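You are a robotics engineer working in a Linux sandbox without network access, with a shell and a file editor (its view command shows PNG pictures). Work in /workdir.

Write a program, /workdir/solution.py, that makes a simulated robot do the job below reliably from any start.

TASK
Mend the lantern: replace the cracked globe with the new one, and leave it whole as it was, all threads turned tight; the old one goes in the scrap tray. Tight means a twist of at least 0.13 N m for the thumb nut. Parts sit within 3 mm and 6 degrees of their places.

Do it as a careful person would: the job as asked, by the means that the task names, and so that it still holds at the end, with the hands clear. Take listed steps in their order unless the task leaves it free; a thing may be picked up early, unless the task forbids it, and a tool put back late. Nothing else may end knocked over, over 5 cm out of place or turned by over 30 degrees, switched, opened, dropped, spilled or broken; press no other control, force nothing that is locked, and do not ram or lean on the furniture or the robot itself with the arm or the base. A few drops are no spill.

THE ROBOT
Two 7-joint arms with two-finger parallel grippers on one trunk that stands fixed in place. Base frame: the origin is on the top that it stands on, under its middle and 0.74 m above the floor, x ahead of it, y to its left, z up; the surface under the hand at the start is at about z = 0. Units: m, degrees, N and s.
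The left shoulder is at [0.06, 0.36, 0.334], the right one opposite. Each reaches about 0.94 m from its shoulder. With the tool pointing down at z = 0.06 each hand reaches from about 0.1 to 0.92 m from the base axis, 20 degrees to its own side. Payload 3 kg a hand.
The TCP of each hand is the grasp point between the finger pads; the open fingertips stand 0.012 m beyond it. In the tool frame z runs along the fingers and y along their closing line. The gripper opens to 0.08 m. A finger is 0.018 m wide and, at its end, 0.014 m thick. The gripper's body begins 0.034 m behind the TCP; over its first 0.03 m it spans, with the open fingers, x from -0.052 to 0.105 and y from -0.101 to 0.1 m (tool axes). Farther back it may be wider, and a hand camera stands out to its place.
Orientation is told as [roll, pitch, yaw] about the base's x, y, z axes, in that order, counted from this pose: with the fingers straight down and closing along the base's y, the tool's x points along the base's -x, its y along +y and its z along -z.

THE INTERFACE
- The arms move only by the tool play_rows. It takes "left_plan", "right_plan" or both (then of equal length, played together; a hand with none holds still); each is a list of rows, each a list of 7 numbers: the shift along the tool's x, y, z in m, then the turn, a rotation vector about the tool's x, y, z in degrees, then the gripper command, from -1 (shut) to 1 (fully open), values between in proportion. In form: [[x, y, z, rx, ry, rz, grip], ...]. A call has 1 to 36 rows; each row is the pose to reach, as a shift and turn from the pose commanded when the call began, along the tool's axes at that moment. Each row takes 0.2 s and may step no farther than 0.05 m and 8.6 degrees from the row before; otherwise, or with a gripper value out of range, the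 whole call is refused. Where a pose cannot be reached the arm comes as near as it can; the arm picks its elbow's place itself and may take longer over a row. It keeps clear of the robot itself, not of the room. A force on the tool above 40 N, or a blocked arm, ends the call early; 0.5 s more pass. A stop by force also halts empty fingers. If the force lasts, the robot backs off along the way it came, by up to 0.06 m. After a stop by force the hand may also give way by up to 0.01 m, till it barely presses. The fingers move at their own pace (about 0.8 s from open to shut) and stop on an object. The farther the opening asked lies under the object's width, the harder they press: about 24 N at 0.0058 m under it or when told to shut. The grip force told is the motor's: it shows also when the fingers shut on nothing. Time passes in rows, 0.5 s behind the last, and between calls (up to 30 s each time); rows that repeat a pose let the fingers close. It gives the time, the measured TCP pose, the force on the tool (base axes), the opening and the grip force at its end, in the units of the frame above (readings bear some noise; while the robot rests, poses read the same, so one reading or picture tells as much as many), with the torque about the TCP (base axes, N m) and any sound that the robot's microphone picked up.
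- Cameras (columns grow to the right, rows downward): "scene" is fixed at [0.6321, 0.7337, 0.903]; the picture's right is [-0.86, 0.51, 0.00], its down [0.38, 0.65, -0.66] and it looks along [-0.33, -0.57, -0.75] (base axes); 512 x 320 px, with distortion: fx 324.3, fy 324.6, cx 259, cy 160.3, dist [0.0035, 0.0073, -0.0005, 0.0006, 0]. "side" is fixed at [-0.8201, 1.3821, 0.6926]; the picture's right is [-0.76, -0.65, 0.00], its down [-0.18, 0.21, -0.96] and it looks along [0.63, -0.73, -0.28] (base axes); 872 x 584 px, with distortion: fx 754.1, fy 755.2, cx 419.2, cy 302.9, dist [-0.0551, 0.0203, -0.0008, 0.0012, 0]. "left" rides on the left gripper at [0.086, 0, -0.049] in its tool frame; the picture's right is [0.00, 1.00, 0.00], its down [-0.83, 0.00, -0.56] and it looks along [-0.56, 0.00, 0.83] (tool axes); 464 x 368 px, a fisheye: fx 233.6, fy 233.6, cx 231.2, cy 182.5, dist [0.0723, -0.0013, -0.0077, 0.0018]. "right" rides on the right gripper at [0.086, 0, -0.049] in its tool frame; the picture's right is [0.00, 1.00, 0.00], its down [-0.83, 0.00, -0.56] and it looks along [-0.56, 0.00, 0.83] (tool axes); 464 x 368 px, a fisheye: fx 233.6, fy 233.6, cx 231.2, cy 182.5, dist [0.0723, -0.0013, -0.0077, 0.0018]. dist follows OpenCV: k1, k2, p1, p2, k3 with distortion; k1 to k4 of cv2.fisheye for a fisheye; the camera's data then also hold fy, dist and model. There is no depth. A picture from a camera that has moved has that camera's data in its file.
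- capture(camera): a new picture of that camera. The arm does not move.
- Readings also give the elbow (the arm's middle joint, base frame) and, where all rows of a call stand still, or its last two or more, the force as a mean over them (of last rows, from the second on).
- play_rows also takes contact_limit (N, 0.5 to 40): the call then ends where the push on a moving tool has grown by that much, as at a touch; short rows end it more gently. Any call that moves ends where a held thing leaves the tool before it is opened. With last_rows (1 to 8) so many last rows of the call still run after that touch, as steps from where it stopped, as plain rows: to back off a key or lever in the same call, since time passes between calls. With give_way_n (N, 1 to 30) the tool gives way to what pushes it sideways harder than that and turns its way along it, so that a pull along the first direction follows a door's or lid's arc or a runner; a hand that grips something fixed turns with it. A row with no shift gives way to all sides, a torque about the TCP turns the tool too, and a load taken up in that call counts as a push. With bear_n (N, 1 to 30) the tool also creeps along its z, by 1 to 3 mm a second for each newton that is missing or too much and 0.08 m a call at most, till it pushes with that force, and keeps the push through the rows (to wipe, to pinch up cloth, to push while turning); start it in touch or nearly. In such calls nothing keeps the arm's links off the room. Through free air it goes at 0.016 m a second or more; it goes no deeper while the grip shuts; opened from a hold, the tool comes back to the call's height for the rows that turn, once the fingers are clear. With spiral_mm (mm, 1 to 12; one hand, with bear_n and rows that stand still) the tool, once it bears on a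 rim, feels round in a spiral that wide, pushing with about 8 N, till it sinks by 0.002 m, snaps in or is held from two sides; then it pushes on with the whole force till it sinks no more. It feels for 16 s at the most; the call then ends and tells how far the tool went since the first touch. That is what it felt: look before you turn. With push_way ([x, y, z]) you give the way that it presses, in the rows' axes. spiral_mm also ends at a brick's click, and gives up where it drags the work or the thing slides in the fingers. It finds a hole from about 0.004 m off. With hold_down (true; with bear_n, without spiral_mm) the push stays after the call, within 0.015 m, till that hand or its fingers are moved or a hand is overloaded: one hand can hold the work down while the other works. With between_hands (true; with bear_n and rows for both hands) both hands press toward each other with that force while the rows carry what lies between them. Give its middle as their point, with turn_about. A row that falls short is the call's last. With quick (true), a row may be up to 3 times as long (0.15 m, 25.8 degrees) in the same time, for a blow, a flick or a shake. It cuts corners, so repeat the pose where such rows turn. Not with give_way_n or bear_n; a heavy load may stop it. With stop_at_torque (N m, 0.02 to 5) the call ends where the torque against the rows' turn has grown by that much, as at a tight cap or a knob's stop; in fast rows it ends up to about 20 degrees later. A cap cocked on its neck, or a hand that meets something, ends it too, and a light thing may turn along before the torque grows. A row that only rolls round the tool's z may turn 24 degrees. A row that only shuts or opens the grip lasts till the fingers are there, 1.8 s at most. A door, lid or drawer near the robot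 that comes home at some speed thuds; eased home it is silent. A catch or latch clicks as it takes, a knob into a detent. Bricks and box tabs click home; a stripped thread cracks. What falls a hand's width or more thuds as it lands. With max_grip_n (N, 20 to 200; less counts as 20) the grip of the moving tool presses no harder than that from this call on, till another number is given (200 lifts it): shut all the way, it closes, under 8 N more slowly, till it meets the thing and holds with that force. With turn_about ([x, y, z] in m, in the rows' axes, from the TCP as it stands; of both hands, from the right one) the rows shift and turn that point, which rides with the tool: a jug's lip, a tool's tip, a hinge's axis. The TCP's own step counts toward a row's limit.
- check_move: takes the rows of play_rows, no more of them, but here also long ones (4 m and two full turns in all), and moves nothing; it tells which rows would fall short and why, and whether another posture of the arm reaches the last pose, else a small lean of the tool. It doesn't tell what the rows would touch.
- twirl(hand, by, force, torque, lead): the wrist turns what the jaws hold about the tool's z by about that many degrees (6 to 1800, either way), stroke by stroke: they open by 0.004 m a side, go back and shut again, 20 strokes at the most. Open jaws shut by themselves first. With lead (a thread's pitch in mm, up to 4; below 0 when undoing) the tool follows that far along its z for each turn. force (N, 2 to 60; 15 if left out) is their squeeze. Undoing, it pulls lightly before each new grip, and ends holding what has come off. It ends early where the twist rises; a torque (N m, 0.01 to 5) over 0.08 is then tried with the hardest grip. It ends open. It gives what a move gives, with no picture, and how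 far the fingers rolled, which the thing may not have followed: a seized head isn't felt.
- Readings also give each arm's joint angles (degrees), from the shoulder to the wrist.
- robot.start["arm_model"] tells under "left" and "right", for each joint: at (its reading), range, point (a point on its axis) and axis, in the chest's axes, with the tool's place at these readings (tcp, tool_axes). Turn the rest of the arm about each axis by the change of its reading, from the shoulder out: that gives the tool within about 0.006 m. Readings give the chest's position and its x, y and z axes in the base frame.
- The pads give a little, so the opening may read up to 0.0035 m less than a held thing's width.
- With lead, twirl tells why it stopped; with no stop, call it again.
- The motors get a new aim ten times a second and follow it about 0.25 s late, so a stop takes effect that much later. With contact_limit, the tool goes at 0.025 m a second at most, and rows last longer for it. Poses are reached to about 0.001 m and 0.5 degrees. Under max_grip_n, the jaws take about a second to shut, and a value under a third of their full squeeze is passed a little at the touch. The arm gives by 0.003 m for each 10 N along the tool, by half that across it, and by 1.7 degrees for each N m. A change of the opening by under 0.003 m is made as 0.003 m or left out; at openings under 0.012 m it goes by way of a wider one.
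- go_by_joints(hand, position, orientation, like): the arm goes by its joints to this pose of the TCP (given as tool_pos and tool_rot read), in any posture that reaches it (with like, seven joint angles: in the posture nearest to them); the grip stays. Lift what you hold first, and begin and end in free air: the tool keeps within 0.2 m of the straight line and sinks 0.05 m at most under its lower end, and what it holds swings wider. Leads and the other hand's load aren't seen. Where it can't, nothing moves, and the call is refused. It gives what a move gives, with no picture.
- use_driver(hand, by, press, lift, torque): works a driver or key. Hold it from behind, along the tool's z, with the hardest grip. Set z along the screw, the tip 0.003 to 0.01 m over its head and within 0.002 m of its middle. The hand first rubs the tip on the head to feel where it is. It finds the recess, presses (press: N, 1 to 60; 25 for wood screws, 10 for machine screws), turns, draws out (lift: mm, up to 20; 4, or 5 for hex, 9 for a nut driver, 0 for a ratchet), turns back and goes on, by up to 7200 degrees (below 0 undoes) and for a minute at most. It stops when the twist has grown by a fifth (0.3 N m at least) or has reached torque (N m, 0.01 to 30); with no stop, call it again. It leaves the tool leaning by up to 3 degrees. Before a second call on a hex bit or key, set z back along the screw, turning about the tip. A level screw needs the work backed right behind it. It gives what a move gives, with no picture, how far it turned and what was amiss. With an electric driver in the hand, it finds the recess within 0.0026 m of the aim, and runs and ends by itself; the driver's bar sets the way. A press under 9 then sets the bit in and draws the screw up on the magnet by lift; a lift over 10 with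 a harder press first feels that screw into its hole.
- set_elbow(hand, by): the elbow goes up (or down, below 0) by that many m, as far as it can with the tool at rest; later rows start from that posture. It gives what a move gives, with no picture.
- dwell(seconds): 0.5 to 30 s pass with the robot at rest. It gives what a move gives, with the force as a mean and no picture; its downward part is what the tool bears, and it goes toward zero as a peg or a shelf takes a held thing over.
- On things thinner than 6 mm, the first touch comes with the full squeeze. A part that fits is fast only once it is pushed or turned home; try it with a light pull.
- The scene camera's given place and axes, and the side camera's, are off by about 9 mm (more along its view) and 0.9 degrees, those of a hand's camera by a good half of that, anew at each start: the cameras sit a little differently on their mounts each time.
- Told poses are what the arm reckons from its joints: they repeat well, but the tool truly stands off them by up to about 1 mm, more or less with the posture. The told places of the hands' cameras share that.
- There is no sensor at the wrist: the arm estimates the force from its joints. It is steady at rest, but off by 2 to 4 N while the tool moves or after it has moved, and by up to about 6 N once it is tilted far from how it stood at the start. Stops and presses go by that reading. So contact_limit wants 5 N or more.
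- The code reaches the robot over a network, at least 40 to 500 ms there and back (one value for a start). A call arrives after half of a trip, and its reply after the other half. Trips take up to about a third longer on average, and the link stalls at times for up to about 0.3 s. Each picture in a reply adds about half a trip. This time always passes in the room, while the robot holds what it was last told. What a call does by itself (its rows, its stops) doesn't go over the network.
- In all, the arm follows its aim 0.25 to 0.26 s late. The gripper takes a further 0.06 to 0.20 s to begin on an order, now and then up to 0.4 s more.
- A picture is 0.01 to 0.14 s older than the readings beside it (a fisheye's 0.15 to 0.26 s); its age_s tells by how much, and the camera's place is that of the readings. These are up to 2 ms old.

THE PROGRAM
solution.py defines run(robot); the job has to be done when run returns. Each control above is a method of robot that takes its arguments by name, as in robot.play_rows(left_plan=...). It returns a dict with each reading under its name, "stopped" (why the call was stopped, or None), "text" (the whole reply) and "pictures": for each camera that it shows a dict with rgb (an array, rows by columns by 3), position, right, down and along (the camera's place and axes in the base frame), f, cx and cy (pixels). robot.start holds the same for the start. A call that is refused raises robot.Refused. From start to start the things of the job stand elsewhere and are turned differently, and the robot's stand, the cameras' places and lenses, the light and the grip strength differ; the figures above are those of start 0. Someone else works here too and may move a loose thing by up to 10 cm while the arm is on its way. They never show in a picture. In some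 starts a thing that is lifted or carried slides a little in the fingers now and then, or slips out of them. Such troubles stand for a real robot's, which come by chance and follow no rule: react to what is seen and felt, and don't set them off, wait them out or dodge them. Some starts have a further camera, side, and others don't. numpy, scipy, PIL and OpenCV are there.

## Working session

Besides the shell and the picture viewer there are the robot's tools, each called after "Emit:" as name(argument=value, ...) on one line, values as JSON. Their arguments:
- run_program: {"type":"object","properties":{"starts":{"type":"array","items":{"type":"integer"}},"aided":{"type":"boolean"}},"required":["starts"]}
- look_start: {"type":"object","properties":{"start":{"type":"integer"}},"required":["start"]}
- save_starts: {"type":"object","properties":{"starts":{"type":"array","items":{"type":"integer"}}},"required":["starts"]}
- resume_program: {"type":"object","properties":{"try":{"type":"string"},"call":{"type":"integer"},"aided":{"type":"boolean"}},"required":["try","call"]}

Start 0 reads:
time_s: 0.0
left_tool_pos: [0.594, 0.0354, 0.3665]
left_tool_rot: [0.0, -0.1, -0.1]
left_contact_force: [0.2, 0.0, -0.1]
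left_torque: [0.0, 0.0, 0.0]
left_opening: 0.08
left_grip_force: 0.0
left_joint angles: [26.9, 12.2, 4.9, 97.5, -1.1, 70.2, 32.0]
left_elbow: [0.1881, 0.2871, 0.625]
right_tool_pos: [0.5236, -0.4302, 0.4262]
right_tool_rot: [-0.1, 0.0, 0.0]
right_contact_force: [0.0, -0.1, 0.0]
right_torque: [0.01, -0.02, 0.01]
right_opening: 0.08
right_grip_force: 0.0
right_joint angles: [-7.9, -16.6, -0.6, 122.7, -0.3, 73.9, -8.4]
right_elbow: [0.0489, -0.359, 0.6599]
chest position: [-0.0002, -0.0001, 0.3341]
chest axes: [[1.0, 0.0, 0.0], [0.0, 1.0, 0.0], [0.0, 0.0, 1.0]]
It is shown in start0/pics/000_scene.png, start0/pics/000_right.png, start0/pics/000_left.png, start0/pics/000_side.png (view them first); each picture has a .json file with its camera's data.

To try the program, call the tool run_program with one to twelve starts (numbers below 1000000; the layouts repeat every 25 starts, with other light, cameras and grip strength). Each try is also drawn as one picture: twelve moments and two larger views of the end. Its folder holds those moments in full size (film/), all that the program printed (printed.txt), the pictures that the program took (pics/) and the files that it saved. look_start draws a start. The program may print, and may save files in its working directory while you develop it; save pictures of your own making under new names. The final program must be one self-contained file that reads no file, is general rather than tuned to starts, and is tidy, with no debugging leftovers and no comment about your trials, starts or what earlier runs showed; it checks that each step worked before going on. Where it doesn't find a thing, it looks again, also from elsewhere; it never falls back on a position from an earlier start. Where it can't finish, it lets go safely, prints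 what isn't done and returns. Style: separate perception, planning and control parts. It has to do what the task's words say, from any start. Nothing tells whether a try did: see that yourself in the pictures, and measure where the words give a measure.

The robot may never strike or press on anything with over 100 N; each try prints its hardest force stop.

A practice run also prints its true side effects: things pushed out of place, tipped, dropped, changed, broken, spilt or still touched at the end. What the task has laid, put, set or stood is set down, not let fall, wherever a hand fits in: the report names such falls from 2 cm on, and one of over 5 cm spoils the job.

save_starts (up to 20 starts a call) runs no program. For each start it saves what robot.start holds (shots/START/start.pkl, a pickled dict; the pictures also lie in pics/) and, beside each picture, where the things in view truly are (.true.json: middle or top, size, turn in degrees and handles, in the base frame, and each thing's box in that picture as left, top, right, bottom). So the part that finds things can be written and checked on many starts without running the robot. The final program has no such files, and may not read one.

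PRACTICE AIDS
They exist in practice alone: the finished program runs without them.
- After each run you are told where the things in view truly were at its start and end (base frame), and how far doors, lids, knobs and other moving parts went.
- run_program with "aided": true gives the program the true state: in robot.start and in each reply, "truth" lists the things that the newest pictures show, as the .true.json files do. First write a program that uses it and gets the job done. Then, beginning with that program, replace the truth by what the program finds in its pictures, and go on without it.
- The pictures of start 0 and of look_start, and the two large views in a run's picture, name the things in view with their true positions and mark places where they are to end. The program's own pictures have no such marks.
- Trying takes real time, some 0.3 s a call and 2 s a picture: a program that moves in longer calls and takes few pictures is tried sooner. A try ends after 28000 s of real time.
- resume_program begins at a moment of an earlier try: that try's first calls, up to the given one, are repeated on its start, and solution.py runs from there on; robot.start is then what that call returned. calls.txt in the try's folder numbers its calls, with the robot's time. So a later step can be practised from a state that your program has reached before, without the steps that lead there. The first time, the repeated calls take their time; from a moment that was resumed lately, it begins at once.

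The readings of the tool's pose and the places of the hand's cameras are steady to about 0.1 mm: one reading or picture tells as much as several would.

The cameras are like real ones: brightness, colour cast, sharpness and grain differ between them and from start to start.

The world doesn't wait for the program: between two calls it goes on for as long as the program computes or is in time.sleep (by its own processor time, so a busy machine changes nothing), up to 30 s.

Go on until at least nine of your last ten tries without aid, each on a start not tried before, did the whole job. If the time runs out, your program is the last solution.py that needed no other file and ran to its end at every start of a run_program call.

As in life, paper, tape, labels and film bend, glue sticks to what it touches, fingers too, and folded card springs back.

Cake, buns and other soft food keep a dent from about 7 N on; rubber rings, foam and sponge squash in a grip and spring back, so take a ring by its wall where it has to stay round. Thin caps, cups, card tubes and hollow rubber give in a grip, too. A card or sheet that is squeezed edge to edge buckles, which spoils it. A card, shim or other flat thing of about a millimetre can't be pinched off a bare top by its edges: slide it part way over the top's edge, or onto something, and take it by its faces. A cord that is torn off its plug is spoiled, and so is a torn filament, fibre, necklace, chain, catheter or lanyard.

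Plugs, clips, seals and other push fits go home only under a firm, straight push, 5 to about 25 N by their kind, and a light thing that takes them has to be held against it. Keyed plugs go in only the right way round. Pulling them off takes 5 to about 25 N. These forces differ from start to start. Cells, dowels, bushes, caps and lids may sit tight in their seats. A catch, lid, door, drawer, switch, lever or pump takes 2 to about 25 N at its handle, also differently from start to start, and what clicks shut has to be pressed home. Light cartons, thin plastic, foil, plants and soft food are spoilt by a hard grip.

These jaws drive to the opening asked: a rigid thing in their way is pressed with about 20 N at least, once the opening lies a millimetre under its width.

```bash
cd /workdir; ls -laR . | head -60; cat start0/pics/*.json | head -150
```

```text
.:
total 16
drwxr-xr-x  4 agent agent 4096 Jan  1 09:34 .
drwxr-xr-x 22 root  root  4096 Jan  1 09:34 ..
drwxr-xr-x  2 agent agent 4096 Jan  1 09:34 pics
drwxr-xr-x  3 agent agent 4096 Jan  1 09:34 start0

./pics:
total 8
drwxr-xr-x 2 agent agent 4096 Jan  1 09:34 .
drwxr-xr-x 4 agent agent 4096 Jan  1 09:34 ..

./start0:
total 12
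drwxr-xr-x 3 agent agent 4096 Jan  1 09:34 .
drwxr-xr-x 4 agent agent 4096 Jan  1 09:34 ..
drwxr-xr-x 2 agent agent 4096 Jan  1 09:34 pics

./start0/pics:
total 1720
drwxr-xr-x 2 agent agent   4096 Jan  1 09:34 .
drwxr-xr-x 3 agent agent   4096 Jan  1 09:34 ..
-rw-r--r-- 1 agent agent    273 Jan  1  1970 000_left.json
-rw-r--r-- 1 agent agent 320796 Jan  1  1970 000_left.png
-rw-r--r-- 1 agent agent    274 Jan  1  1970 000_right.json
-rw-r--r-- 1 agent agent 318713 Jan  1  1970 000_right.png
-rw-r--r-- 1 agent agent    273 Jan  1  1970 000_scene.json
-rw-r--r-- 1 agent agent 325516 Jan  1  1970 000_scene.png
-rw-r--r-- 1 agent agent    279 Jan  1  1970 000_side.json
-rw-r--r-- 1 agent agent 763924 Jan  1  1970 000_side.png
{"position": [0.5073, 0.0367, 0.4147], "right": [0.0024, 1.0, 0.0014], "down": [0.8266, -0.0028, 0.5627], "along": [0.5627, -0.0002, -0.8266], "f": 233.6, "cx": 231.2, "cy": 182.5, "fy": 233.6, "dist": [0.0723, -0.0013, -0.0077, 0.0018], "model": "fisheye", "age_s": 0.166}{"position": [0.4388, -0.4287, 0.4749], "right": [0.0015, 1.0, -0.0003], "down": [0.8273, -0.0011, 0.5617], "along": [0.5617, -0.001, -0.8273], "f": 233.6, "cx": 231.2, "cy": 182.5, "fy": 233.6, "dist": [0.0723, -0.0013, -0.0077, 0.0018], "model": "fisheye", "age_s": 0.241}{"position": [0.6321, 0.7337, 0.903], "right": [-0.8607, 0.5092, 0.0], "down": [0.384, 0.649, -0.6568], "along": [-0.3344, -0.5653, -0.7541], "f": 324.3, "cx": 259.0, "cy": 160.3, "fy": 324.6, "dist": [0.0035, 0.0073, -0.0005, 0.0006, 0], "model": "radial", "age_s": 0.121}{"position": [-0.8201, 1.3821, 0.6926], "right": [-0.7593, -0.6508, 0.0], "down": [-0.1793, 0.2092, -0.9613], "along": [0.6256, -0.7299, -0.2755], "f": 754.1, "cx": 419.2, "cy": 302.9, "fy": 755.2, "dist": [-0.0551, 0.0203, -0.0008, 0.0012, 0], "model":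 "radial", "age_s": 0.133}
```

View /workdir/start0/pics/000_scene.png

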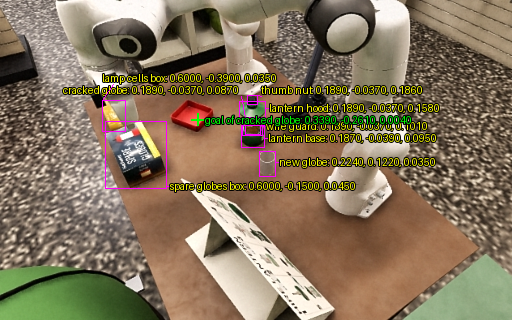

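View /workdir/start0/pics/000_right.png

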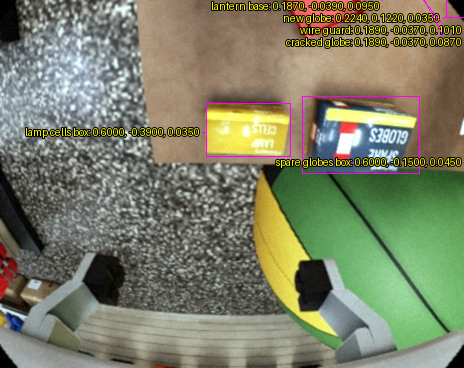

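View /workdir/start0/pics/000_left.png

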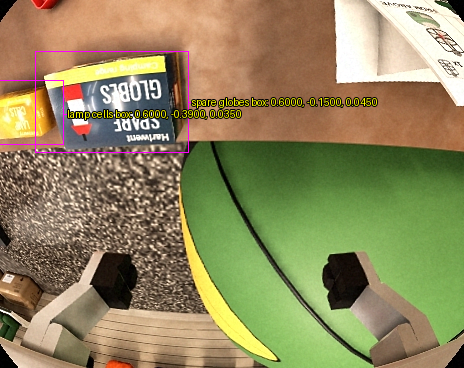

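View /workdir/start0/pics/000_side.png

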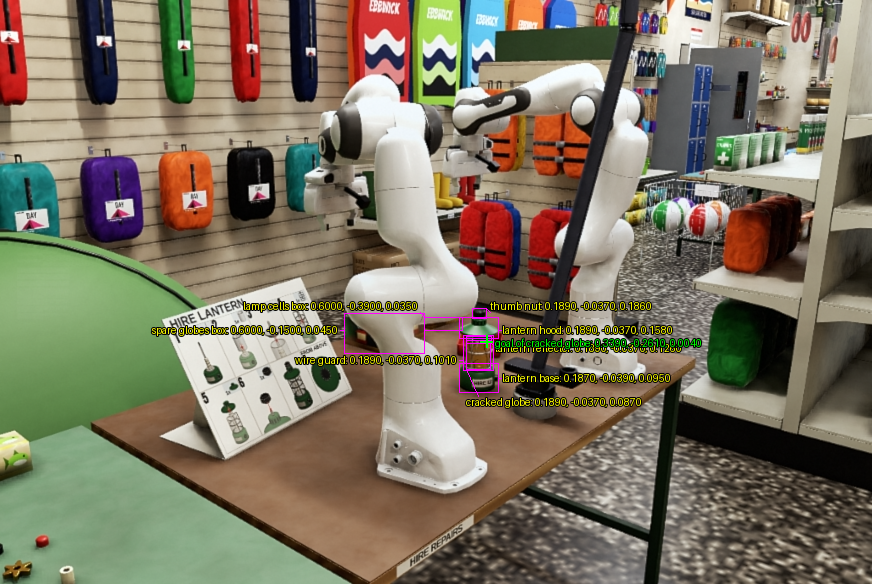

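Emit:
save_starts(starts=[0,1,2,3,4,5,6,7,8,9,10,11])

```text
shots/0: start.pkl, pics/000_scene.true.json, pics/000_right.true.json, pics/000_left.true.json, pics/000_side.true.json
shots/1: start.pkl, pics/000_scene.true.json, pics/000_right.true.json, pics/000_left.true.json, pics/000_side.true.json
shots/2: start.pkl, pics/000_scene.true.json, pics/000_right.true.json, pics/000_left.true.json, pics/000_side.true.json
shots/3: start.pkl, pics/000_scene.true.json, pics/000_right.true.json, pics/000_left.true.json, pics/000_side.true.json
shots/4: start.pkl, pics/000_scene.true.json, pics/000_right.true.json, pics/000_left.true.json, pics/000_side.true.json
shots/5: start.pkl, pics/000_scene.true.json, pics/000_right.true.json, pics/000_left.true.json, pics/000_side.true.json
shots/6: start.pkl, pics/000_scene.true.json, pics/000_right.true.json, pics/000_left.true.json, pics/000_side.true.json
shots/7: start.pkl, pics/000_scene.true.json, pics/000_right.true.json, pics/000_left.true.json, pics/000_side.true.json
shots/8: start.pkl, pics/000_scene.true.json, pics/000_right.true.json, pics/000_left.true.json, pics/000_side.true.json
shots/9: start.pkl, pics/000_scene.true.json, pics/000_right.true.json, pics/000_left.true.json, pics/000_side.true.json
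shots/10: start.pkl, pics/000_scene.true.json, pics/000_right.true.json, pics/000_left.true.json, pics/000_side.true.json
shots/11: start.pkl, pics/000_scene.true.json, pics/000_right.true.json, pics/000_left.true.json, pics/000_side.true.json
```

```bash
cd /workdir; nproc; free -g; python3 -c "
import numpy, scipy, cv2, PIL, sys; print(sys.version, numpy.__version__, scipy.__version__, cv2.__version__, PIL.__version__)"; pip list 2>/dev/null
```

```text
2
               total        used        free      shared  buff/cache   available
Mem:               3           0           3           0           0           3
Swap:              0           0           0
3.13.15 (main, Aug  5 2026, 12:25:43) [GCC 15.3.0] 2.3.5 1.16.1 4.12.0 12.3.0
```

```bash
cd /workdir; ls -R shots/0; cat shots/0/pics/000_scene.true.json; echo; cat shots/0/pics/000_side.true.json; python3 -c "
import pickle
s=pickle.load(open('shots/0/start.pkl','rb'))
for k,v in s.items():
    if k=='pictures':
        for c,p in v.items(): print(c,{a:(b if a!='rgb' else b.shape) for a,b in p.items()})
    else: print(k,':',v)
"
```

```text
shots/0:
pics
start.pkl

shots/0/pics:
000_left.json
000_left.png
000_left.true.json
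000_right.json
000_right.png
000_right.true.json
000_scene.json
000_scene.png
000_scene.true.json
000_side.json
000_side.png
000_side.true.json
{"time_s": 0.0, "things": [{"name": "lantern base", "centre": [0.187, -0.039, 0.095], "size": [0.094, 0.088, 0.19], "yaw": -124.0, "tilt": 0, "foot_top_z": [0.0, 0.19], "box": [241, 125, 264, 147]}, {"name": "new globe", "centre": [0.224, 0.122, 0.035], "size": [0.056, 0.056, 0.07], "yaw": -163.0, "tilt": 0, "foot_top_z": [0.0, 0.07], "box": [259, 151, 275, 176]}, {"name": "lantern reflector", "centre": [0.189, -0.037, 0.126], "size": [0.058, 0.058, 0.021], "yaw": -124.0, "tilt": 0, "foot_top_z": [0.115, 0.136]}, {"name": "wire guard", "centre": [0.189, -0.037, 0.101], "size": [0.075, 0.075, 0.097], "yaw": -124.0, "tilt": 0, "foot_top_z": [0.052, 0.149], "box": [242, 117, 262, 135]}, {"name": "lantern hood", "centre": [0.189, -0.037, 0.158], "size": [0.092, 0.092, 0.036], "yaw": -124.0, "tilt": 0, "foot_top_z": [0.14, 0.176], "box": [239, 101, 265, 119]}, {"name": "thumb nut", "centre": [0.189, -0.037, 0.186], "size": [0.032, 0.032, 0.02], "yaw": -124.0, "tilt": 0, "foot_top_z": [0.176, 0.196], "box": [247, 95, 257, 104]}, {"name": "cracked globe", "centre": [0.189, -0.037, 0.087], "size": [0.056, 0.056, 0.07], "yaw": -124.0, "tilt": 0, "foot_top_z": [0.052, 0.122], "box": [245, 117, 260, 134]}, {"name": "lamp scrap", "top": [0.339, -0.261, 0.004], "size": [0.124, 0.114], "yaw": -59.0}, {"name": "spare globes box", "centre": [0.6, -0.15, 0.045], "size": [0.2, 0.13, 0.09], "yaw": -89.0, "tilt": 0, "foot_top_z": [0.0, 0.09], "box": [105, 121, 166, 188]}, {"name": "lamp cells box", "centre": [0.6, -0.39, 0.035], "size": [0.15, 0.08, 0.07], "yaw": -92.0, "tilt": 0, "foot_top_z": [0.0, 0.07], "box": [102, 100, 125, 131]}]}
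{"time_s": 0.0, "things": [{"name": "lantern base", "centre": [0.187, -0.039, 0.095], "size": [0.094, 0.088, 0.19], "yaw": -124.0, "tilt": 0, "foot_top_z": [0.0, 0.19], "box": [459, 363, 498, 392]}, {"name": "new globe", "centre": [0.224, 0.122, 0.035], "size": [0.056, 0.056, 0.07], "yaw": -163.0, "tilt": 0, "foot_top_z": [0.0, 0.07]}, {"name": "lantern reflector", "centre": [0.189, -0.037, 0.126], "size": [0.058, 0.058, 0.021], "yaw": -124.0, "tilt": 0, "foot_top_z": [0.115, 0.136], "box": [466, 336, 491, 343]}, {"name": "wire guard", "centre": [0.189, -0.037, 0.101], "size": [0.075, 0.075, 0.097], "yaw": -124.0, "tilt": 0, "foot_top_z": [0.052, 0.149], "box": [463, 335, 493, 370]}, {"name": "lantern hood", "centre": [0.189, -0.037, 0.158], "size": [0.092, 0.092, 0.036], "yaw": -124.0, "tilt": 0, "foot_top_z": [0.14, 0.176], "box": [459, 317, 498, 338]}, {"name": "thumb nut", "centre": [0.189, -0.037, 0.186], "size": [0.032, 0.032, 0.02], "yaw": -124.0, "tilt": 0, "foot_top_z": [0.176, 0.196], "box": [472, 308, 486, 318]}, {"name": "cracked globe", "centre": [0.189, -0.037, 0.087], "size": [0.056, 0.056, 0.07], "yaw": -124.0, "tilt": 0, "foot_top_z": [0.052, 0.122], "box": [466, 340, 490, 369]}, {"name": "lamp scrap", "top": [0.339, -0.261, 0.004], "size": [0.124, 0.114], "yaw": -59.0}, {"name": "spare globes box", "centre": [0.6, -0.15, 0.045], "size": [0.2, 0.13, 0.09], "yaw": -89.0, "tilt": 0, "foot_top_z": [0.0, 0.09], "box": [344, 313, 424, 353]}, {"name": "lamp cells box", "centre": [0.6, -0.39, 0.035], "size": [0.15, 0.08, 0.07], "yaw": -92.0, "tilt": 0, "foot_top_z": [0.0, 0.07], "box": [424, 317, 462, 330]}]}stopped : None
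text : time_s: 0.0
left_tool_pos: [0.594, 0.0354, 0.3665]
left_tool_rot: [0.0, -0.1, -0.1]
left_contact_force: [0.2, 0.0, -0.1]
left_torque: [0.0, 0.0, 0.0]
left_opening: 0.08
left_grip_force: 0.0
left_joint angles: [26.9, 12.2, 4.9, 97.5, -1.1, 70.2, 32.0]
left_elbow: [0.1881, 0.2871, 0.625]
right_tool_pos: [0.5236, -0.4302, 0.4262]
right_tool_rot: [-0.1, 0.0, 0.0]
right_contact_force: [0.0, -0.1, 0.0]
right_torque: [0.01, -0.02, 0.01]
right_opening: 0.08
right_grip_force: 0.0
right_joint angles: [-7.9, -16.6, -0.6, 122.7, -0.3, 73.9, -8.4]
right_elbow: [0.0489, -0.359, 0.6599]
chest position: [-0.0002, -0.0001, 0.3341]
chest axes: [[1.0, 0.0, 0.0], [0.0, 1.0, 0.0], [0.0, 0.0, 1.0]]
time_s : 0.0
left_tool_pos : [0.594, 0.0354, 0.3665]
left_tool_rot : [0.0, -0.1, -0.1]
left_contact_force : [0.2, 0.0, -0.1]
left_torque : [0.0, 0.0, 0.0]
left_opening : 0.08
left_grip_force : 0.0
left_joint angles : [26.9, 12.2, 4.9, 97.5, -1.1, 70.2, 32.0]
left_elbow : [0.1881, 0.2871, 0.625]
right_tool_pos : [0.5236, -0.4302, 0.4262]
right_tool_rot : [-0.1, 0.0, 0.0]
right_contact_force : [0.0, -0.1, 0.0]
right_torque : [0.01, -0.02, 0.01]
right_opening : 0.08
right_grip_force : 0.0
right_joint angles : [-7.9, -16.6, -0.6, 122.7, -0.3, 73.9, -8.4]
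right_elbow : [0.0489, -0.359, 0.6599]
chest position : [-0.0002, -0.0001, 0.3341]
chest axes : [[1.0, 0.0, 0.0], [0.0, 1.0, 0.0], [0.0, 0.0, 1.0]]
scene {'position': array([0.6321, 0.7337, 0.903 ]), 'right': array([-0.8607,  0.5092,  0.    ]), 'down': array([ 0.384 ,  0.649 , -0.6568]), 'along': array([-0.3344, -0.5653, -0.7541]), 'f': 324.3, 'cx': 259.0, 'cy': 160.3, 'fy': 324.6, 'dist': array([ 0.0035,  0.0073, -0.0005,  0.0006,  0.    ]), 'model': 'radial', 'age_s': 0.121, 'rgb': (320, 512, 3)}
right {'position': array([ 0.4388, -0.4287,  0.4749]), 'right': array([ 1.5e-03,  1.0e+00, -3.0e-04]), 'down': array([ 0.8273, -0.0011,  0.5617]), 'along': array([ 0.5617, -0.001 , -0.8273]), 'f': 233.6, 'cx': 231.2, 'cy': 182.5, 'fy': 233.6, 'dist': array([ 0.0723, -0.0013, -0.0077,  0.0018]), 'model': 'fisheye', 'age_s': 0.241, 'rgb': (368, 464, 3)}
left {'position': array([0.5073, 0.0367, 0.4147]), 'right': array([0.0024, 1.    , 0.0014]), 'down': array([ 0.8266, -0.0028,  0.5627]), 'along': array([ 5.627e-01, -2.000e-04, -8.266e-01]), 'f': 233.6, 'cx': 231.2, 'cy': 182.5, 'fy': 233.6, 'dist': array([ 0.0723, -0.0013, -0.0077,  0.0018]), 'model': 'fisheye', 'age_s': 0.166, 'rgb': (368, 464, 3)}
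side {'position': array([-0.8201,  1.3821,  0.6926]), 'right': array([-0.7593, -0.6508,  0.    ]), 'down': array([-0.1793,  0.2092, -0.9613]), 'along': array([ 0.6256, -0.7299, -0.2755]), 'f': 754.1, 'cx': 419.2, 'cy': 302.9, 'fy': 755.2, 'dist': array([-0.0551,  0.0203, -0.0008,  0.0012,  0.    ]), 'model': 'radial', 'age_s': 0.133, 'rgb': (584, 872, 3)}
arm_model : {'left': {'at': [26.9, 12.23, 4.87, 97.53, -1.14, 70.25, 31.97], 'range': [[-164.0, 164.0], [-99.0, 99.0], [-164.0, 164.0], [6.0, 174.0], [-164.0, 164.0], [-33.0, 179.0], [-209.0, 119.0]], 'point': [[0.06, 0.36, 0.0], [0.06, 0.36, 0.0], [0.1197, 0.3297, 0.3089], [0.1882, 0.2871, 0.2915], [0.5191, 0.082, 0.2396], [0.5191, 0.082, 0.2396], [0.5938, 0.0354, 0.1327]], 'axis': [[0.0, 0.0, -1.0], [0.4524, 0.8918, 0.0], [-0.1889, 0.0958, -0.9773], [0.5247, 0.8511, -0.018], [-0.7981, 0.4992, 0.3373], [0.5305, 0.8477, 0.0008], [-0.001, -0.0003, 1.0]], 'slides': [False, False, False, False, False, False, False], 'tcp': [0.5939, 0.0354, 0.0327], 'tool_axes': [[-1.0, 0.0012, -0.001], [0.0012, 1.0, 0.0003], [0.001, 0.0003, -1.0]]}, 'right': {'at': [-7.88, -16.56, -0.63, 122.67, -0.26, 73.89, -8.38], 'range': [[-164.0, 164.0], [-99.0, 99.0], [-164.0, 164.0], [6.0, 174.0], [-164.0, 164.0], [-33.0, 179.0], [-209.0, 119.0]], 'point': [[0.06, -0.36, 0.0], [0.06, -0.36, 0.0], [-0.0292, -0.3477, 0.3029], [0.049, -0.3594, 0.3264], [0.4365, -0.4171, 0.2992], [0.4365, -0.4171, 0.2992], [0.5236, -0.4301, 0.1922]], 'axis': [[0.0, 0.0, 1.0], [0.137, 0.9906, 0.0], [-0.2824, 0.0391, 0.9585], [0.1475, 0.9891, 0.0031], [0.9504, -0.1408, -0.2774], [0.1462, 0.9893, -0.0013], [0.0, -0.0013, -1.0]], 'slides': [False, False, False, False, False, False, False], 'tcp': [0.5236, -0.4302, 0.0922], 'tool_axes': [[-1.0, 0.0005, 0.0], [0.0005, 1.0, -0.0013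], [0.0, -0.0013, -1.0]]}}
```

Emit:
save_starts(starts=[12,13,14,15,16,17,18,19,20,21,22,23,24])

```text
shots/12: start.pkl, pics/000_scene.true.json, pics/000_right.true.json, pics/000_left.true.json, pics/000_side.true.json
shots/13: start.pkl, pics/000_scene.true.json, pics/000_right.true.json, pics/000_left.true.json, pics/000_side.true.json
shots/14: start.pkl, pics/000_scene.true.json, pics/000_right.true.json, pics/000_left.true.json, pics/000_side.true.json
shots/15: start.pkl, pics/000_scene.true.json, pics/000_right.true.json, pics/000_left.true.json, pics/000_side.true.json
shots/16: start.pkl, pics/000_scene.true.json, pics/000_right.true.json, pics/000_left.true.json, pics/000_side.true.json
shots/17: start.pkl, pics/000_scene.true.json, pics/000_right.true.json, pics/000_left.true.json, pics/000_side.true.json
shots/18: start.pkl, pics/000_scene.true.json, pics/000_right.true.json, pics/000_left.true.json, pics/000_side.true.json
shots/19: start.pkl, pics/000_scene.true.json, pics/000_right.true.json, pics/000_left.true.json, pics/000_side.true.json
shots/20: start.pkl, pics/000_scene.true.json, pics/000_right.true.json, pics/000_left.true.json, pics/000_side.true.json
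shots/21: start.pkl, pics/000_scene.true.json, pics/000_right.true.json, pics/000_left.true.json, pics/000_side.true.json
shots/22: start.pkl, pics/000_scene.true.json, pics/000_right.true.json, pics/000_left.true.json, pics/000_side.true.json
shots/23: start.pkl, pics/000_scene.true.json, pics/000_right.true.json, pics/000_left.true.json, pics/000_side.true.json
shots/24: start.pkl, pics/000_scene.true.json, pics/000_right.true.json, pics/000_left.true.json, pics/000_side.true.json
```

```bash
cd /workdir; python3 -c "
import json,glob,pickle
for s in range(25):
    th={}
    for f in glob.glob(f'shots/{s}/pics/*.true.json'):
        for t in json.load(open(f))['things']: th[t['name']]=t
    st=pickle.load(open(f'shots/{s}/start.pkl','rb'))
    print(s, list(st['pictures']), st['left_tool_pos'], st['right_tool_pos'], st['chest position'], st['pictures']['scene']['position'])
    for n,t in th.items():
        print('    ',n,t.get('centre',t.get('top')),t['size'],t['yaw'],t.get('foot_top_z'))
" > /tmp/all.txt; head -130 /tmp/all.txt
```

```text
0 ['scene', 'right', 'left', 'side'] [0.594, 0.0354, 0.3665] [0.5236, -0.4302, 0.4262] [-0.0002, -0.0001, 0.3341] [0.6321 0.7337 0.903 ]
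     lantern base [0.187, -0.039, 0.095] [0.094, 0.088, 0.19] -124.0 [0.0, 0.19]
     new globe [0.224, 0.122, 0.035] [0.056, 0.056, 0.07] -163.0 [0.0, 0.07]
     lantern reflector [0.189, -0.037, 0.126] [0.058, 0.058, 0.021] -124.0 [0.115, 0.136]
     wire guard [0.189, -0.037, 0.101] [0.075, 0.075, 0.097] -124.0 [0.052, 0.149]
     lantern hood [0.189, -0.037, 0.158] [0.092, 0.092, 0.036] -124.0 [0.14, 0.176]
     thumb nut [0.189, -0.037, 0.186] [0.032, 0.032, 0.02] -124.0 [0.176, 0.196]
     cracked globe [0.189, -0.037, 0.087] [0.056, 0.056, 0.07] -124.0 [0.052, 0.122]
     lamp scrap [0.339, -0.261, 0.004] [0.124, 0.114] -59.0 None
     spare globes box [0.6, -0.15, 0.045] [0.2, 0.13, 0.09] -89.0 [0.0, 0.09]
     lamp cells box [0.6, -0.39, 0.035] [0.15, 0.08, 0.07] -92.0 [0.0, 0.07]
1 ['scene', 'right', 'left', 'side'] [0.4676, 0.2342, 0.3199] [0.4793, -0.0744, 0.3988] [0.0, 0.0, 0.3341] [-0.1012 -0.0179  0.8759]
     lantern base [0.216, 0.091, 0.095] [0.094, 0.088, 0.19] -98.0 [0.0, 0.19]
     new globe [0.098, -0.007, 0.035] [0.056, 0.056, 0.07] -36.0 [0.0, 0.07]
     wire guard [0.217, 0.093, 0.101] [0.075, 0.075, 0.097] -98.0 [0.052, 0.149]
     lantern hood [0.217, 0.093, 0.158] [0.092, 0.092, 0.036] -98.0 [0.14, 0.176]
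     thumb nut [0.217, 0.093, 0.186] [0.032, 0.032, 0.02] -98.0 [0.176, 0.196]
     cracked globe [0.217, 0.093, 0.087] [0.056, 0.056, 0.07] -98.0 [0.052, 0.122]
     lamp scrap [0.314, -0.241, 0.004] [0.124, 0.114] -102.0 None
     leaflet [0.526, 0.433, 0.133] [0.42, 0.193, 0.265] -78.0 [0.0, 0.265]
     spare globes box [0.65, -0.1, 0.045] [0.2, 0.13, 0.09] -89.0 [0.0, 0.09]
2 ['scene', 'right', 'left', 'side'] [0.5518, -0.0921, 0.3172] [0.3114, -0.4329, 0.351] [-0.0001, -0.0001, 0.334] [-0.1221  0.3071  0.6774]
     lantern base [0.339, -0.225, 0.095] [0.094, 0.088, 0.19] -148.0 [0.0, 0.19]
     new globe [0.132, -0.17, 0.035] [0.056, 0.056, 0.07] -170.0 [0.0, 0.07]
     lantern reflector [0.341, -0.223, 0.126] [0.058, 0.058, 0.021] -148.0 [0.115, 0.136]
     wire guard [0.341, -0.223, 0.101] [0.075, 0.075, 0.097] -148.0 [0.052, 0.149]
     lantern hood [0.341, -0.223, 0.158] [0.092, 0.092, 0.036] -148.0 [0.14, 0.176]
     thumb nut [0.341, -0.223, 0.186] [0.032, 0.032, 0.02] -148.0 [0.176, 0.196]
     cracked globe [0.341, -0.223, 0.087] [0.056, 0.056, 0.07] -148.0 [0.052, 0.122]
     lamp scrap [0.312, -0.461, 0.004] [0.124, 0.114] 47.0 None
     leaflet [0.573, -0.068, 0.133] [0.42, 0.193, 0.265] -87.0 [0.0, 0.265]
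     scrap tray [0.312, -0.461, 0.018] [0.13, 0.12, 0.035] 47.0 [0.0, 0.035]
     spare globes box [0.65, -0.4, 0.045] [0.2, 0.13, 0.09] -89.0 [0.0, 0.09]
3 ['scene', 'right', 'left', 'side'] [0.3974, 0.4704, 0.4008] [0.6163, 0.0037, 0.4077] [-0.0, -0.0001, 0.3341] [-0.0979  0.0099  0.8769]
     lantern base [0.191, 0.163, 0.095] [0.094, 0.088, 0.19] -66.0 [0.0, 0.19]
     new globe [0.184, 0.037, 0.035] [0.056, 0.056, 0.07] 86.0 [0.0, 0.07]
     wire guard [0.189, 0.166, 0.101] [0.075, 0.075, 0.097] -66.0 [0.052, 0.149]
     lantern hood [0.189, 0.166, 0.158] [0.092, 0.092, 0.036] -66.0 [0.14, 0.176]
     thumb nut [0.189, 0.166, 0.186] [0.032, 0.032, 0.02] -66.0 [0.176, 0.196]
     cracked globe [0.189, 0.166, 0.087] [0.056, 0.056, 0.07] -66.0 [0.052, 0.122]
     lamp scrap [0.143, -0.161, 0.004] [0.124, 0.114] -71.0 None
     leaflet [0.431, 0.377, 0.133] [0.42, 0.193, 0.265] -78.0 [0.0, 0.265]
     spare globes box [0.55, -0.1, 0.045] [0.2, 0.13, 0.09] -89.0 [0.0, 0.09]
4 ['scene', 'right', 'left', 'side'] [0.6287, 0.0318, 0.3269] [0.4668, -0.4068, 0.3306] [0.0001, 0.0002, 0.3342] [-0.4599  0.8704  0.8838]
     lantern base [0.154, -0.019, 0.095] [0.094, 0.088, 0.19] -53.0 [0.0, 0.19]
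     new globe [0.158, 0.135, 0.035] [0.056, 0.056, 0.07] -162.0 [0.0, 0.07]
     lantern reflector [0.152, -0.017, 0.126] [0.058, 0.058, 0.021] -53.0 [0.115, 0.136]
     wire guard [0.152, -0.017, 0.101] [0.075, 0.075, 0.097] -53.0 [0.052, 0.149]
     lantern hood [0.152, -0.017, 0.158] [0.092, 0.092, 0.036] -53.0 [0.14, 0.176]
     thumb nut [0.152, -0.017, 0.186] [0.032, 0.032, 0.02] -53.0 [0.176, 0.196]
     cracked globe [0.152, -0.017, 0.087] [0.056, 0.056, 0.07] -53.0 [0.052, 0.122]
     lamp scrap [0.16, -0.189, 0.004] [0.124, 0.114] -113.0 None
     spare globes box [0.6, -0.05, 0.045] [0.2, 0.13, 0.09] -89.0 [0.0, 0.09]
     lamp cells box [0.6, -0.29, 0.035] [0.15, 0.08, 0.07] -92.0 [0.0, 0.07]
     leaflet [0.475, 0.372, 0.133] [0.42, 0.193, 0.265] -75.0 [0.0, 0.265]
5 ['scene', 'right', 'left', 'side'] [0.3614, 0.5487, 0.3508] [0.4763, 0.0938, 0.4126] [0.0001, 0.0001, 0.334] [ 0.5328 -0.4589  0.806 ]
     lantern base [0.286, 0.316, 0.095] [0.094, 0.088, 0.19] -99.0 [0.0, 0.19]
     new globe [0.224, 0.132, 0.035] [0.056, 0.056, 0.07] 171.0 [0.0, 0.07]
     lantern reflector [0.286, 0.319, 0.126] [0.058, 0.058, 0.021] -99.0 [0.115, 0.136]
     wire guard [0.286, 0.319, 0.101] [0.075, 0.075, 0.097] -99.0 [0.052, 0.149]
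     lantern hood [0.286, 0.319, 0.158] [0.092, 0.092, 0.036] -99.0 [0.14, 0.176]
     thumb nut [0.286, 0.319, 0.186] [0.032, 0.032, 0.02] -99.0 [0.176, 0.196]
     cracked globe [0.286, 0.319, 0.087] [0.056, 0.056, 0.07] -99.0 [0.052, 0.122]
     lamp scrap [0.194, -0.158, 0.004] [0.124, 0.114] -65.0 None
     leaflet [0.524, 0.435, 0.133] [0.42, 0.193, 0.265] -77.0 [0.0, 0.265]
     spare globes box [0.65, 0.0, 0.045] [0.2, 0.13, 0.09] -89.0 [0.0, 0.09]
6 ['scene', 'right', 'left', 'side'] [0.4479, 0.5018, 0.3352] [0.5825, 0.0115, 0.4222] [0.0002, 0.0001, 0.334] [-0.1051 -0.0113  0.8723]
     lantern base [0.259, 0.14, 0.095] [0.094, 0.088, 0.19] -81.0 [0.0, 0.19]
     new globe [0.084, 0.205, 0.035] [0.056, 0.056, 0.07] -97.0 [0.0, 0.07]
     lantern reflector [0.259, 0.142, 0.126] [0.058, 0.058, 0.021] -81.0 [0.115, 0.136]
     wire guard [0.259, 0.142, 0.101] [0.075, 0.075, 0.097] -81.0 [0.052, 0.149]
     lantern hood [0.259, 0.142, 0.158] [0.092, 0.092, 0.036] -81.0 [0.14, 0.176]
     thumb nut [0.259, 0.142, 0.186] [0.032, 0.032, 0.02] -81.0 [0.176, 0.196]
     cracked globe [0.259, 0.142, 0.087] [0.056, 0.056, 0.07] -81.0 [0.052, 0.122]
     lamp scrap [0.194, -0.16, 0.004] [0.124, 0.114] -72.0 None
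     leaflet [0.437, 0.549, 0.133] [0.42, 0.193, 0.265] -80.0 [0.0, 0.265]
     spare globes box [0.6, 0.0, 0.045] [0.2, 0.13, 0.09] -89.0 [0.0, 0.09]
7 ['scene', 'right', 'left', 'side'] [0.4796, -0.072, 0.398] [0.3062, -0.4311, 0.4145] [-0.0001, -0.0001, 0.3339] [-0.1158 -0.0666  0.8928]
     lantern base [0.163, -0.228, 0.095] [0.094, 0.088, 0.19] -24.0 [0.0, 0.19]
     new globe [0.281, -0.263, 0.035] [0.056, 0.056, 0.07] -132.0 [0.0, 0.07]
     lantern reflector [0.16, -0.227, 0.126] [0.058, 0.058, 0.021] -24.0 [0.115, 0.136]
     wire guard [0.16, -0.227, 0.101] [0.075, 0.075, 0.097] -24.0 [0.052, 0.149]
     lantern hood [0.16, -0.227, 0.158] [0.092, 0.092, 0.036] -24.0 [0.14, 0.176]
     thumb nut [0.16, -0.227, 0.186] [0.032, 0.032, 0.02] -24.0 [0.176, 0.196]
     cracked globe [0.16, -0.227, 0.087] [0.056, 0.056, 0.07] -24.0 [0.052, 0.122]
     lamp scrap [0.285, -0.449, 0.004] [0.124, 0.114] 140.0 None
     leaflet [0.561, 0.131, 0.133] [0.42, 0.193, 0.265] -71.0 [0.0, 0.265]
     scrap tray [0.285, -0.449, 0.018] [0.13, 0.12, 0.035] 140.0 [0.0, 0.035]
8 ['scene', 'right', 'left', 'side'] [0.4108, 0.5316, 0.4153] [0.4845, 0.0244, 0.3224] [-0.0, -0.0, 0.3339] [0.7486 0.3482 0.8867]
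     lantern base [0.022, 0.207, 0.095] [0.094, 0.088, 0.19] -79.0 [0.0, 0.19]
     new globe [0.184, 0.235, 0.035] [0.056, 0.056, 0.07] 46.0 [0.0, 0.07]
     lantern reflector [0.022, 0.21, 0.126] [0.058, 0.058, 0.021] -79.0 [0.115, 0.136]
     wire guard [0.022, 0.21, 0.101] [0.075, 0.075, 0.097] -79.0 [0.052, 0.149]
     lantern hood [0.022, 0.21, 0.158] [0.092, 0.092, 0.036] -79.0 [0.14, 0.176]
     thumb nut [0.022, 0.21, 0.186] [0.032, 0.032, 0.02] -79.0 [0.176, 0.196]
     cracked globe [0.022, 0.21, 0.087] [0.056, 0.056, 0.07] -79.0 [0.052, 0.122]
     lamp scrap [0.175, 0.032, 0.004] [0.124, 0.114] -174.0 None
     spare globes box [0.55, 0.0, 0.045] [0.2, 0.13, 0.09] -89.0 [0.0, 0.09]
     leaflet [0.407, 0.547, 0.133] [0.42, 0.193, 0.265] -78.0 [0.0, 0.265]
     lamp cells box [0.55, -0.24, 0.035] [0.15, 0.08, 0.07] -92.0 [0.0, 0.07]
     scrap tray [0.175, 0.032, 0.018] [0.13, 0.12, 0.035] -174.0 [0.0, 0.035]
9 ['scene', 'right', 'left', 'side'] [0.4347, 0.5121, 0.3826] [0.5308, 0.0578, 0.3349] [0.0002, -0.0002, 0.3341] [0.7242 0.3383 0.9492]
     lantern base [0.075, 0.148, 0.095] [0.094, 0.088, 0.19] -129.0 [0.0, 0.19]
     new globe [0.191, 0.014, 0.035] [0.056, 0.056, 0.07] -141.0 [0.0, 0.07]
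     lantern reflector [0.077, 0.15, 0.126] [0.058, 0.058, 0.021] -129.0 [0.115, 0.136]
     wire guard [0.077, 0.15, 0.101] [0.075, 0.075, 0.097] -129.0 [0.052, 0.149]
     lantern hood [0.077, 0.15, 0.158] [0.092, 0.092, 0.036] -129.0 [0.14, 0.176]
     thumb nut [0.077, 0.15, 0.186] [0.032, 0.032, 0.02] -129.0 [0.176, 0.196]
     cracked globe [0.077, 0.15, 0.087] [0.056, 0.056, 0.07] -129.0 [0.052, 0.122]
     lamp scrap [0.184, -0.205, 0.004] [0.124, 0.114] -70.0 None
     spare globes box [0.55, -0.05, 0.045] [0.2, 0.13, 0.09] -89.0 [0.0, 0.09]
     leaflet [0.401, 0.332, 0.133] [0.42, 0.193, 0.265] -106.0 [0.0, 0.265]
10 ['scene', 'right', 'left', 'side'] [0.451, 0.3316, 0.3396] [0.6946, -0.36, 0.3405] [-0.0002, 0.0001, 0.3341] [-0.1089 -0.0324  0.8752]
     lantern base [0.179, 0.098, 0.095] [0.094, 0.088, 0.19] -153.0 [0.0, 0.19]
     new globe [0.131, -0.081, 0.035] [0.056, 0.056, 0.07] -10.0 [0.0, 0.07]
     wire guard [0.181, 0.099, 0.101] [0.075, 0.075, 0.097] -153.0 [0.052, 0.149]
     lantern hood [0.181, 0.099, 0.158] [0.092, 0.092, 0.036] -153.0 [0.14, 0.176]
     thumb nut [0.181, 0.099, 0.186] [0.032, 0.032, 0.02] -153.0 [0.176, 0.196]
     cracked globe [0.181, 0.099, 0.087] [0.056, 0.056, 0.07] -153.0 [0.052, 0.122]
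     lamp scrap [0.218, -0.263, 0.004] [0.124, 0.114] -127.0 None
     leaflet [0.588, 0.44, 0.133] [0.42, 0.193, 0.265] -82.0 [0.0, 0.265]
     lamp cells box [0.65, -0.34, 0.035] [0.15, 0.08, 0.07] -92.0 [0.0, 0.07]
     spare globes box [0.65, -0.1, 0.045] [0.2, 0.13, 0.09] -89.0 [0.0, 0.09]
11 ['scene', 'right', 'left', 'side'] [0.5746, -0.0067, 0.3324] [0.3554, -0.5197, 0.3781] [-0.0, 0.0, 0.334] [-0.1589  0.4118  0.6594]
     lantern base [0.325, -0.247, 0.095] [0.094, 0.088, 0.19] -65.0 [0.0, 0.19]
     new globe [0.183, -0.146, 0.035] [0.056, 0.056, 0.07] -74.0 [0.0, 0.07]
     lantern reflector [0.324, -0.244, 0.126] [0.058, 0.058, 0.021] -65.0 [0.115, 0.136]
     wire guard [0.324, -0.244, 0.101] [0.075, 0.075, 0.097] -65.0 [0.052, 0.149]
     lantern hood [0.324, -0.244, 0.158] [0.092, 0.092, 0.036] -65.0 [0.14, 0.176]
     thumb nut [0.324, -0.244, 0.186] [0.032, 0.032, 0.02] -65.0 [0.176, 0.196]
```

```bash
cd /workdir; python3 -c "
from PIL import Image
import glob
W=Image.new('RGB',(512*4,320*4))
for s in range(16):
    W.paste(Image.open(f'shots/{s}/pics/000_scene.png'),((s%4)*512,(s//4)*320))
W.save('pics/scenes.png')
im=Image.open('shots/0/pics/000_side.png')
im.crop((150,270,370,470)).resize((1320,1200),Image.LANCZOS).save('pics/board.png')
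im.crop((440,295,520,400)).resize((960,1260),Image.LANCZOS).save('pics/lant.png')
"
```

```text
(no output)
```

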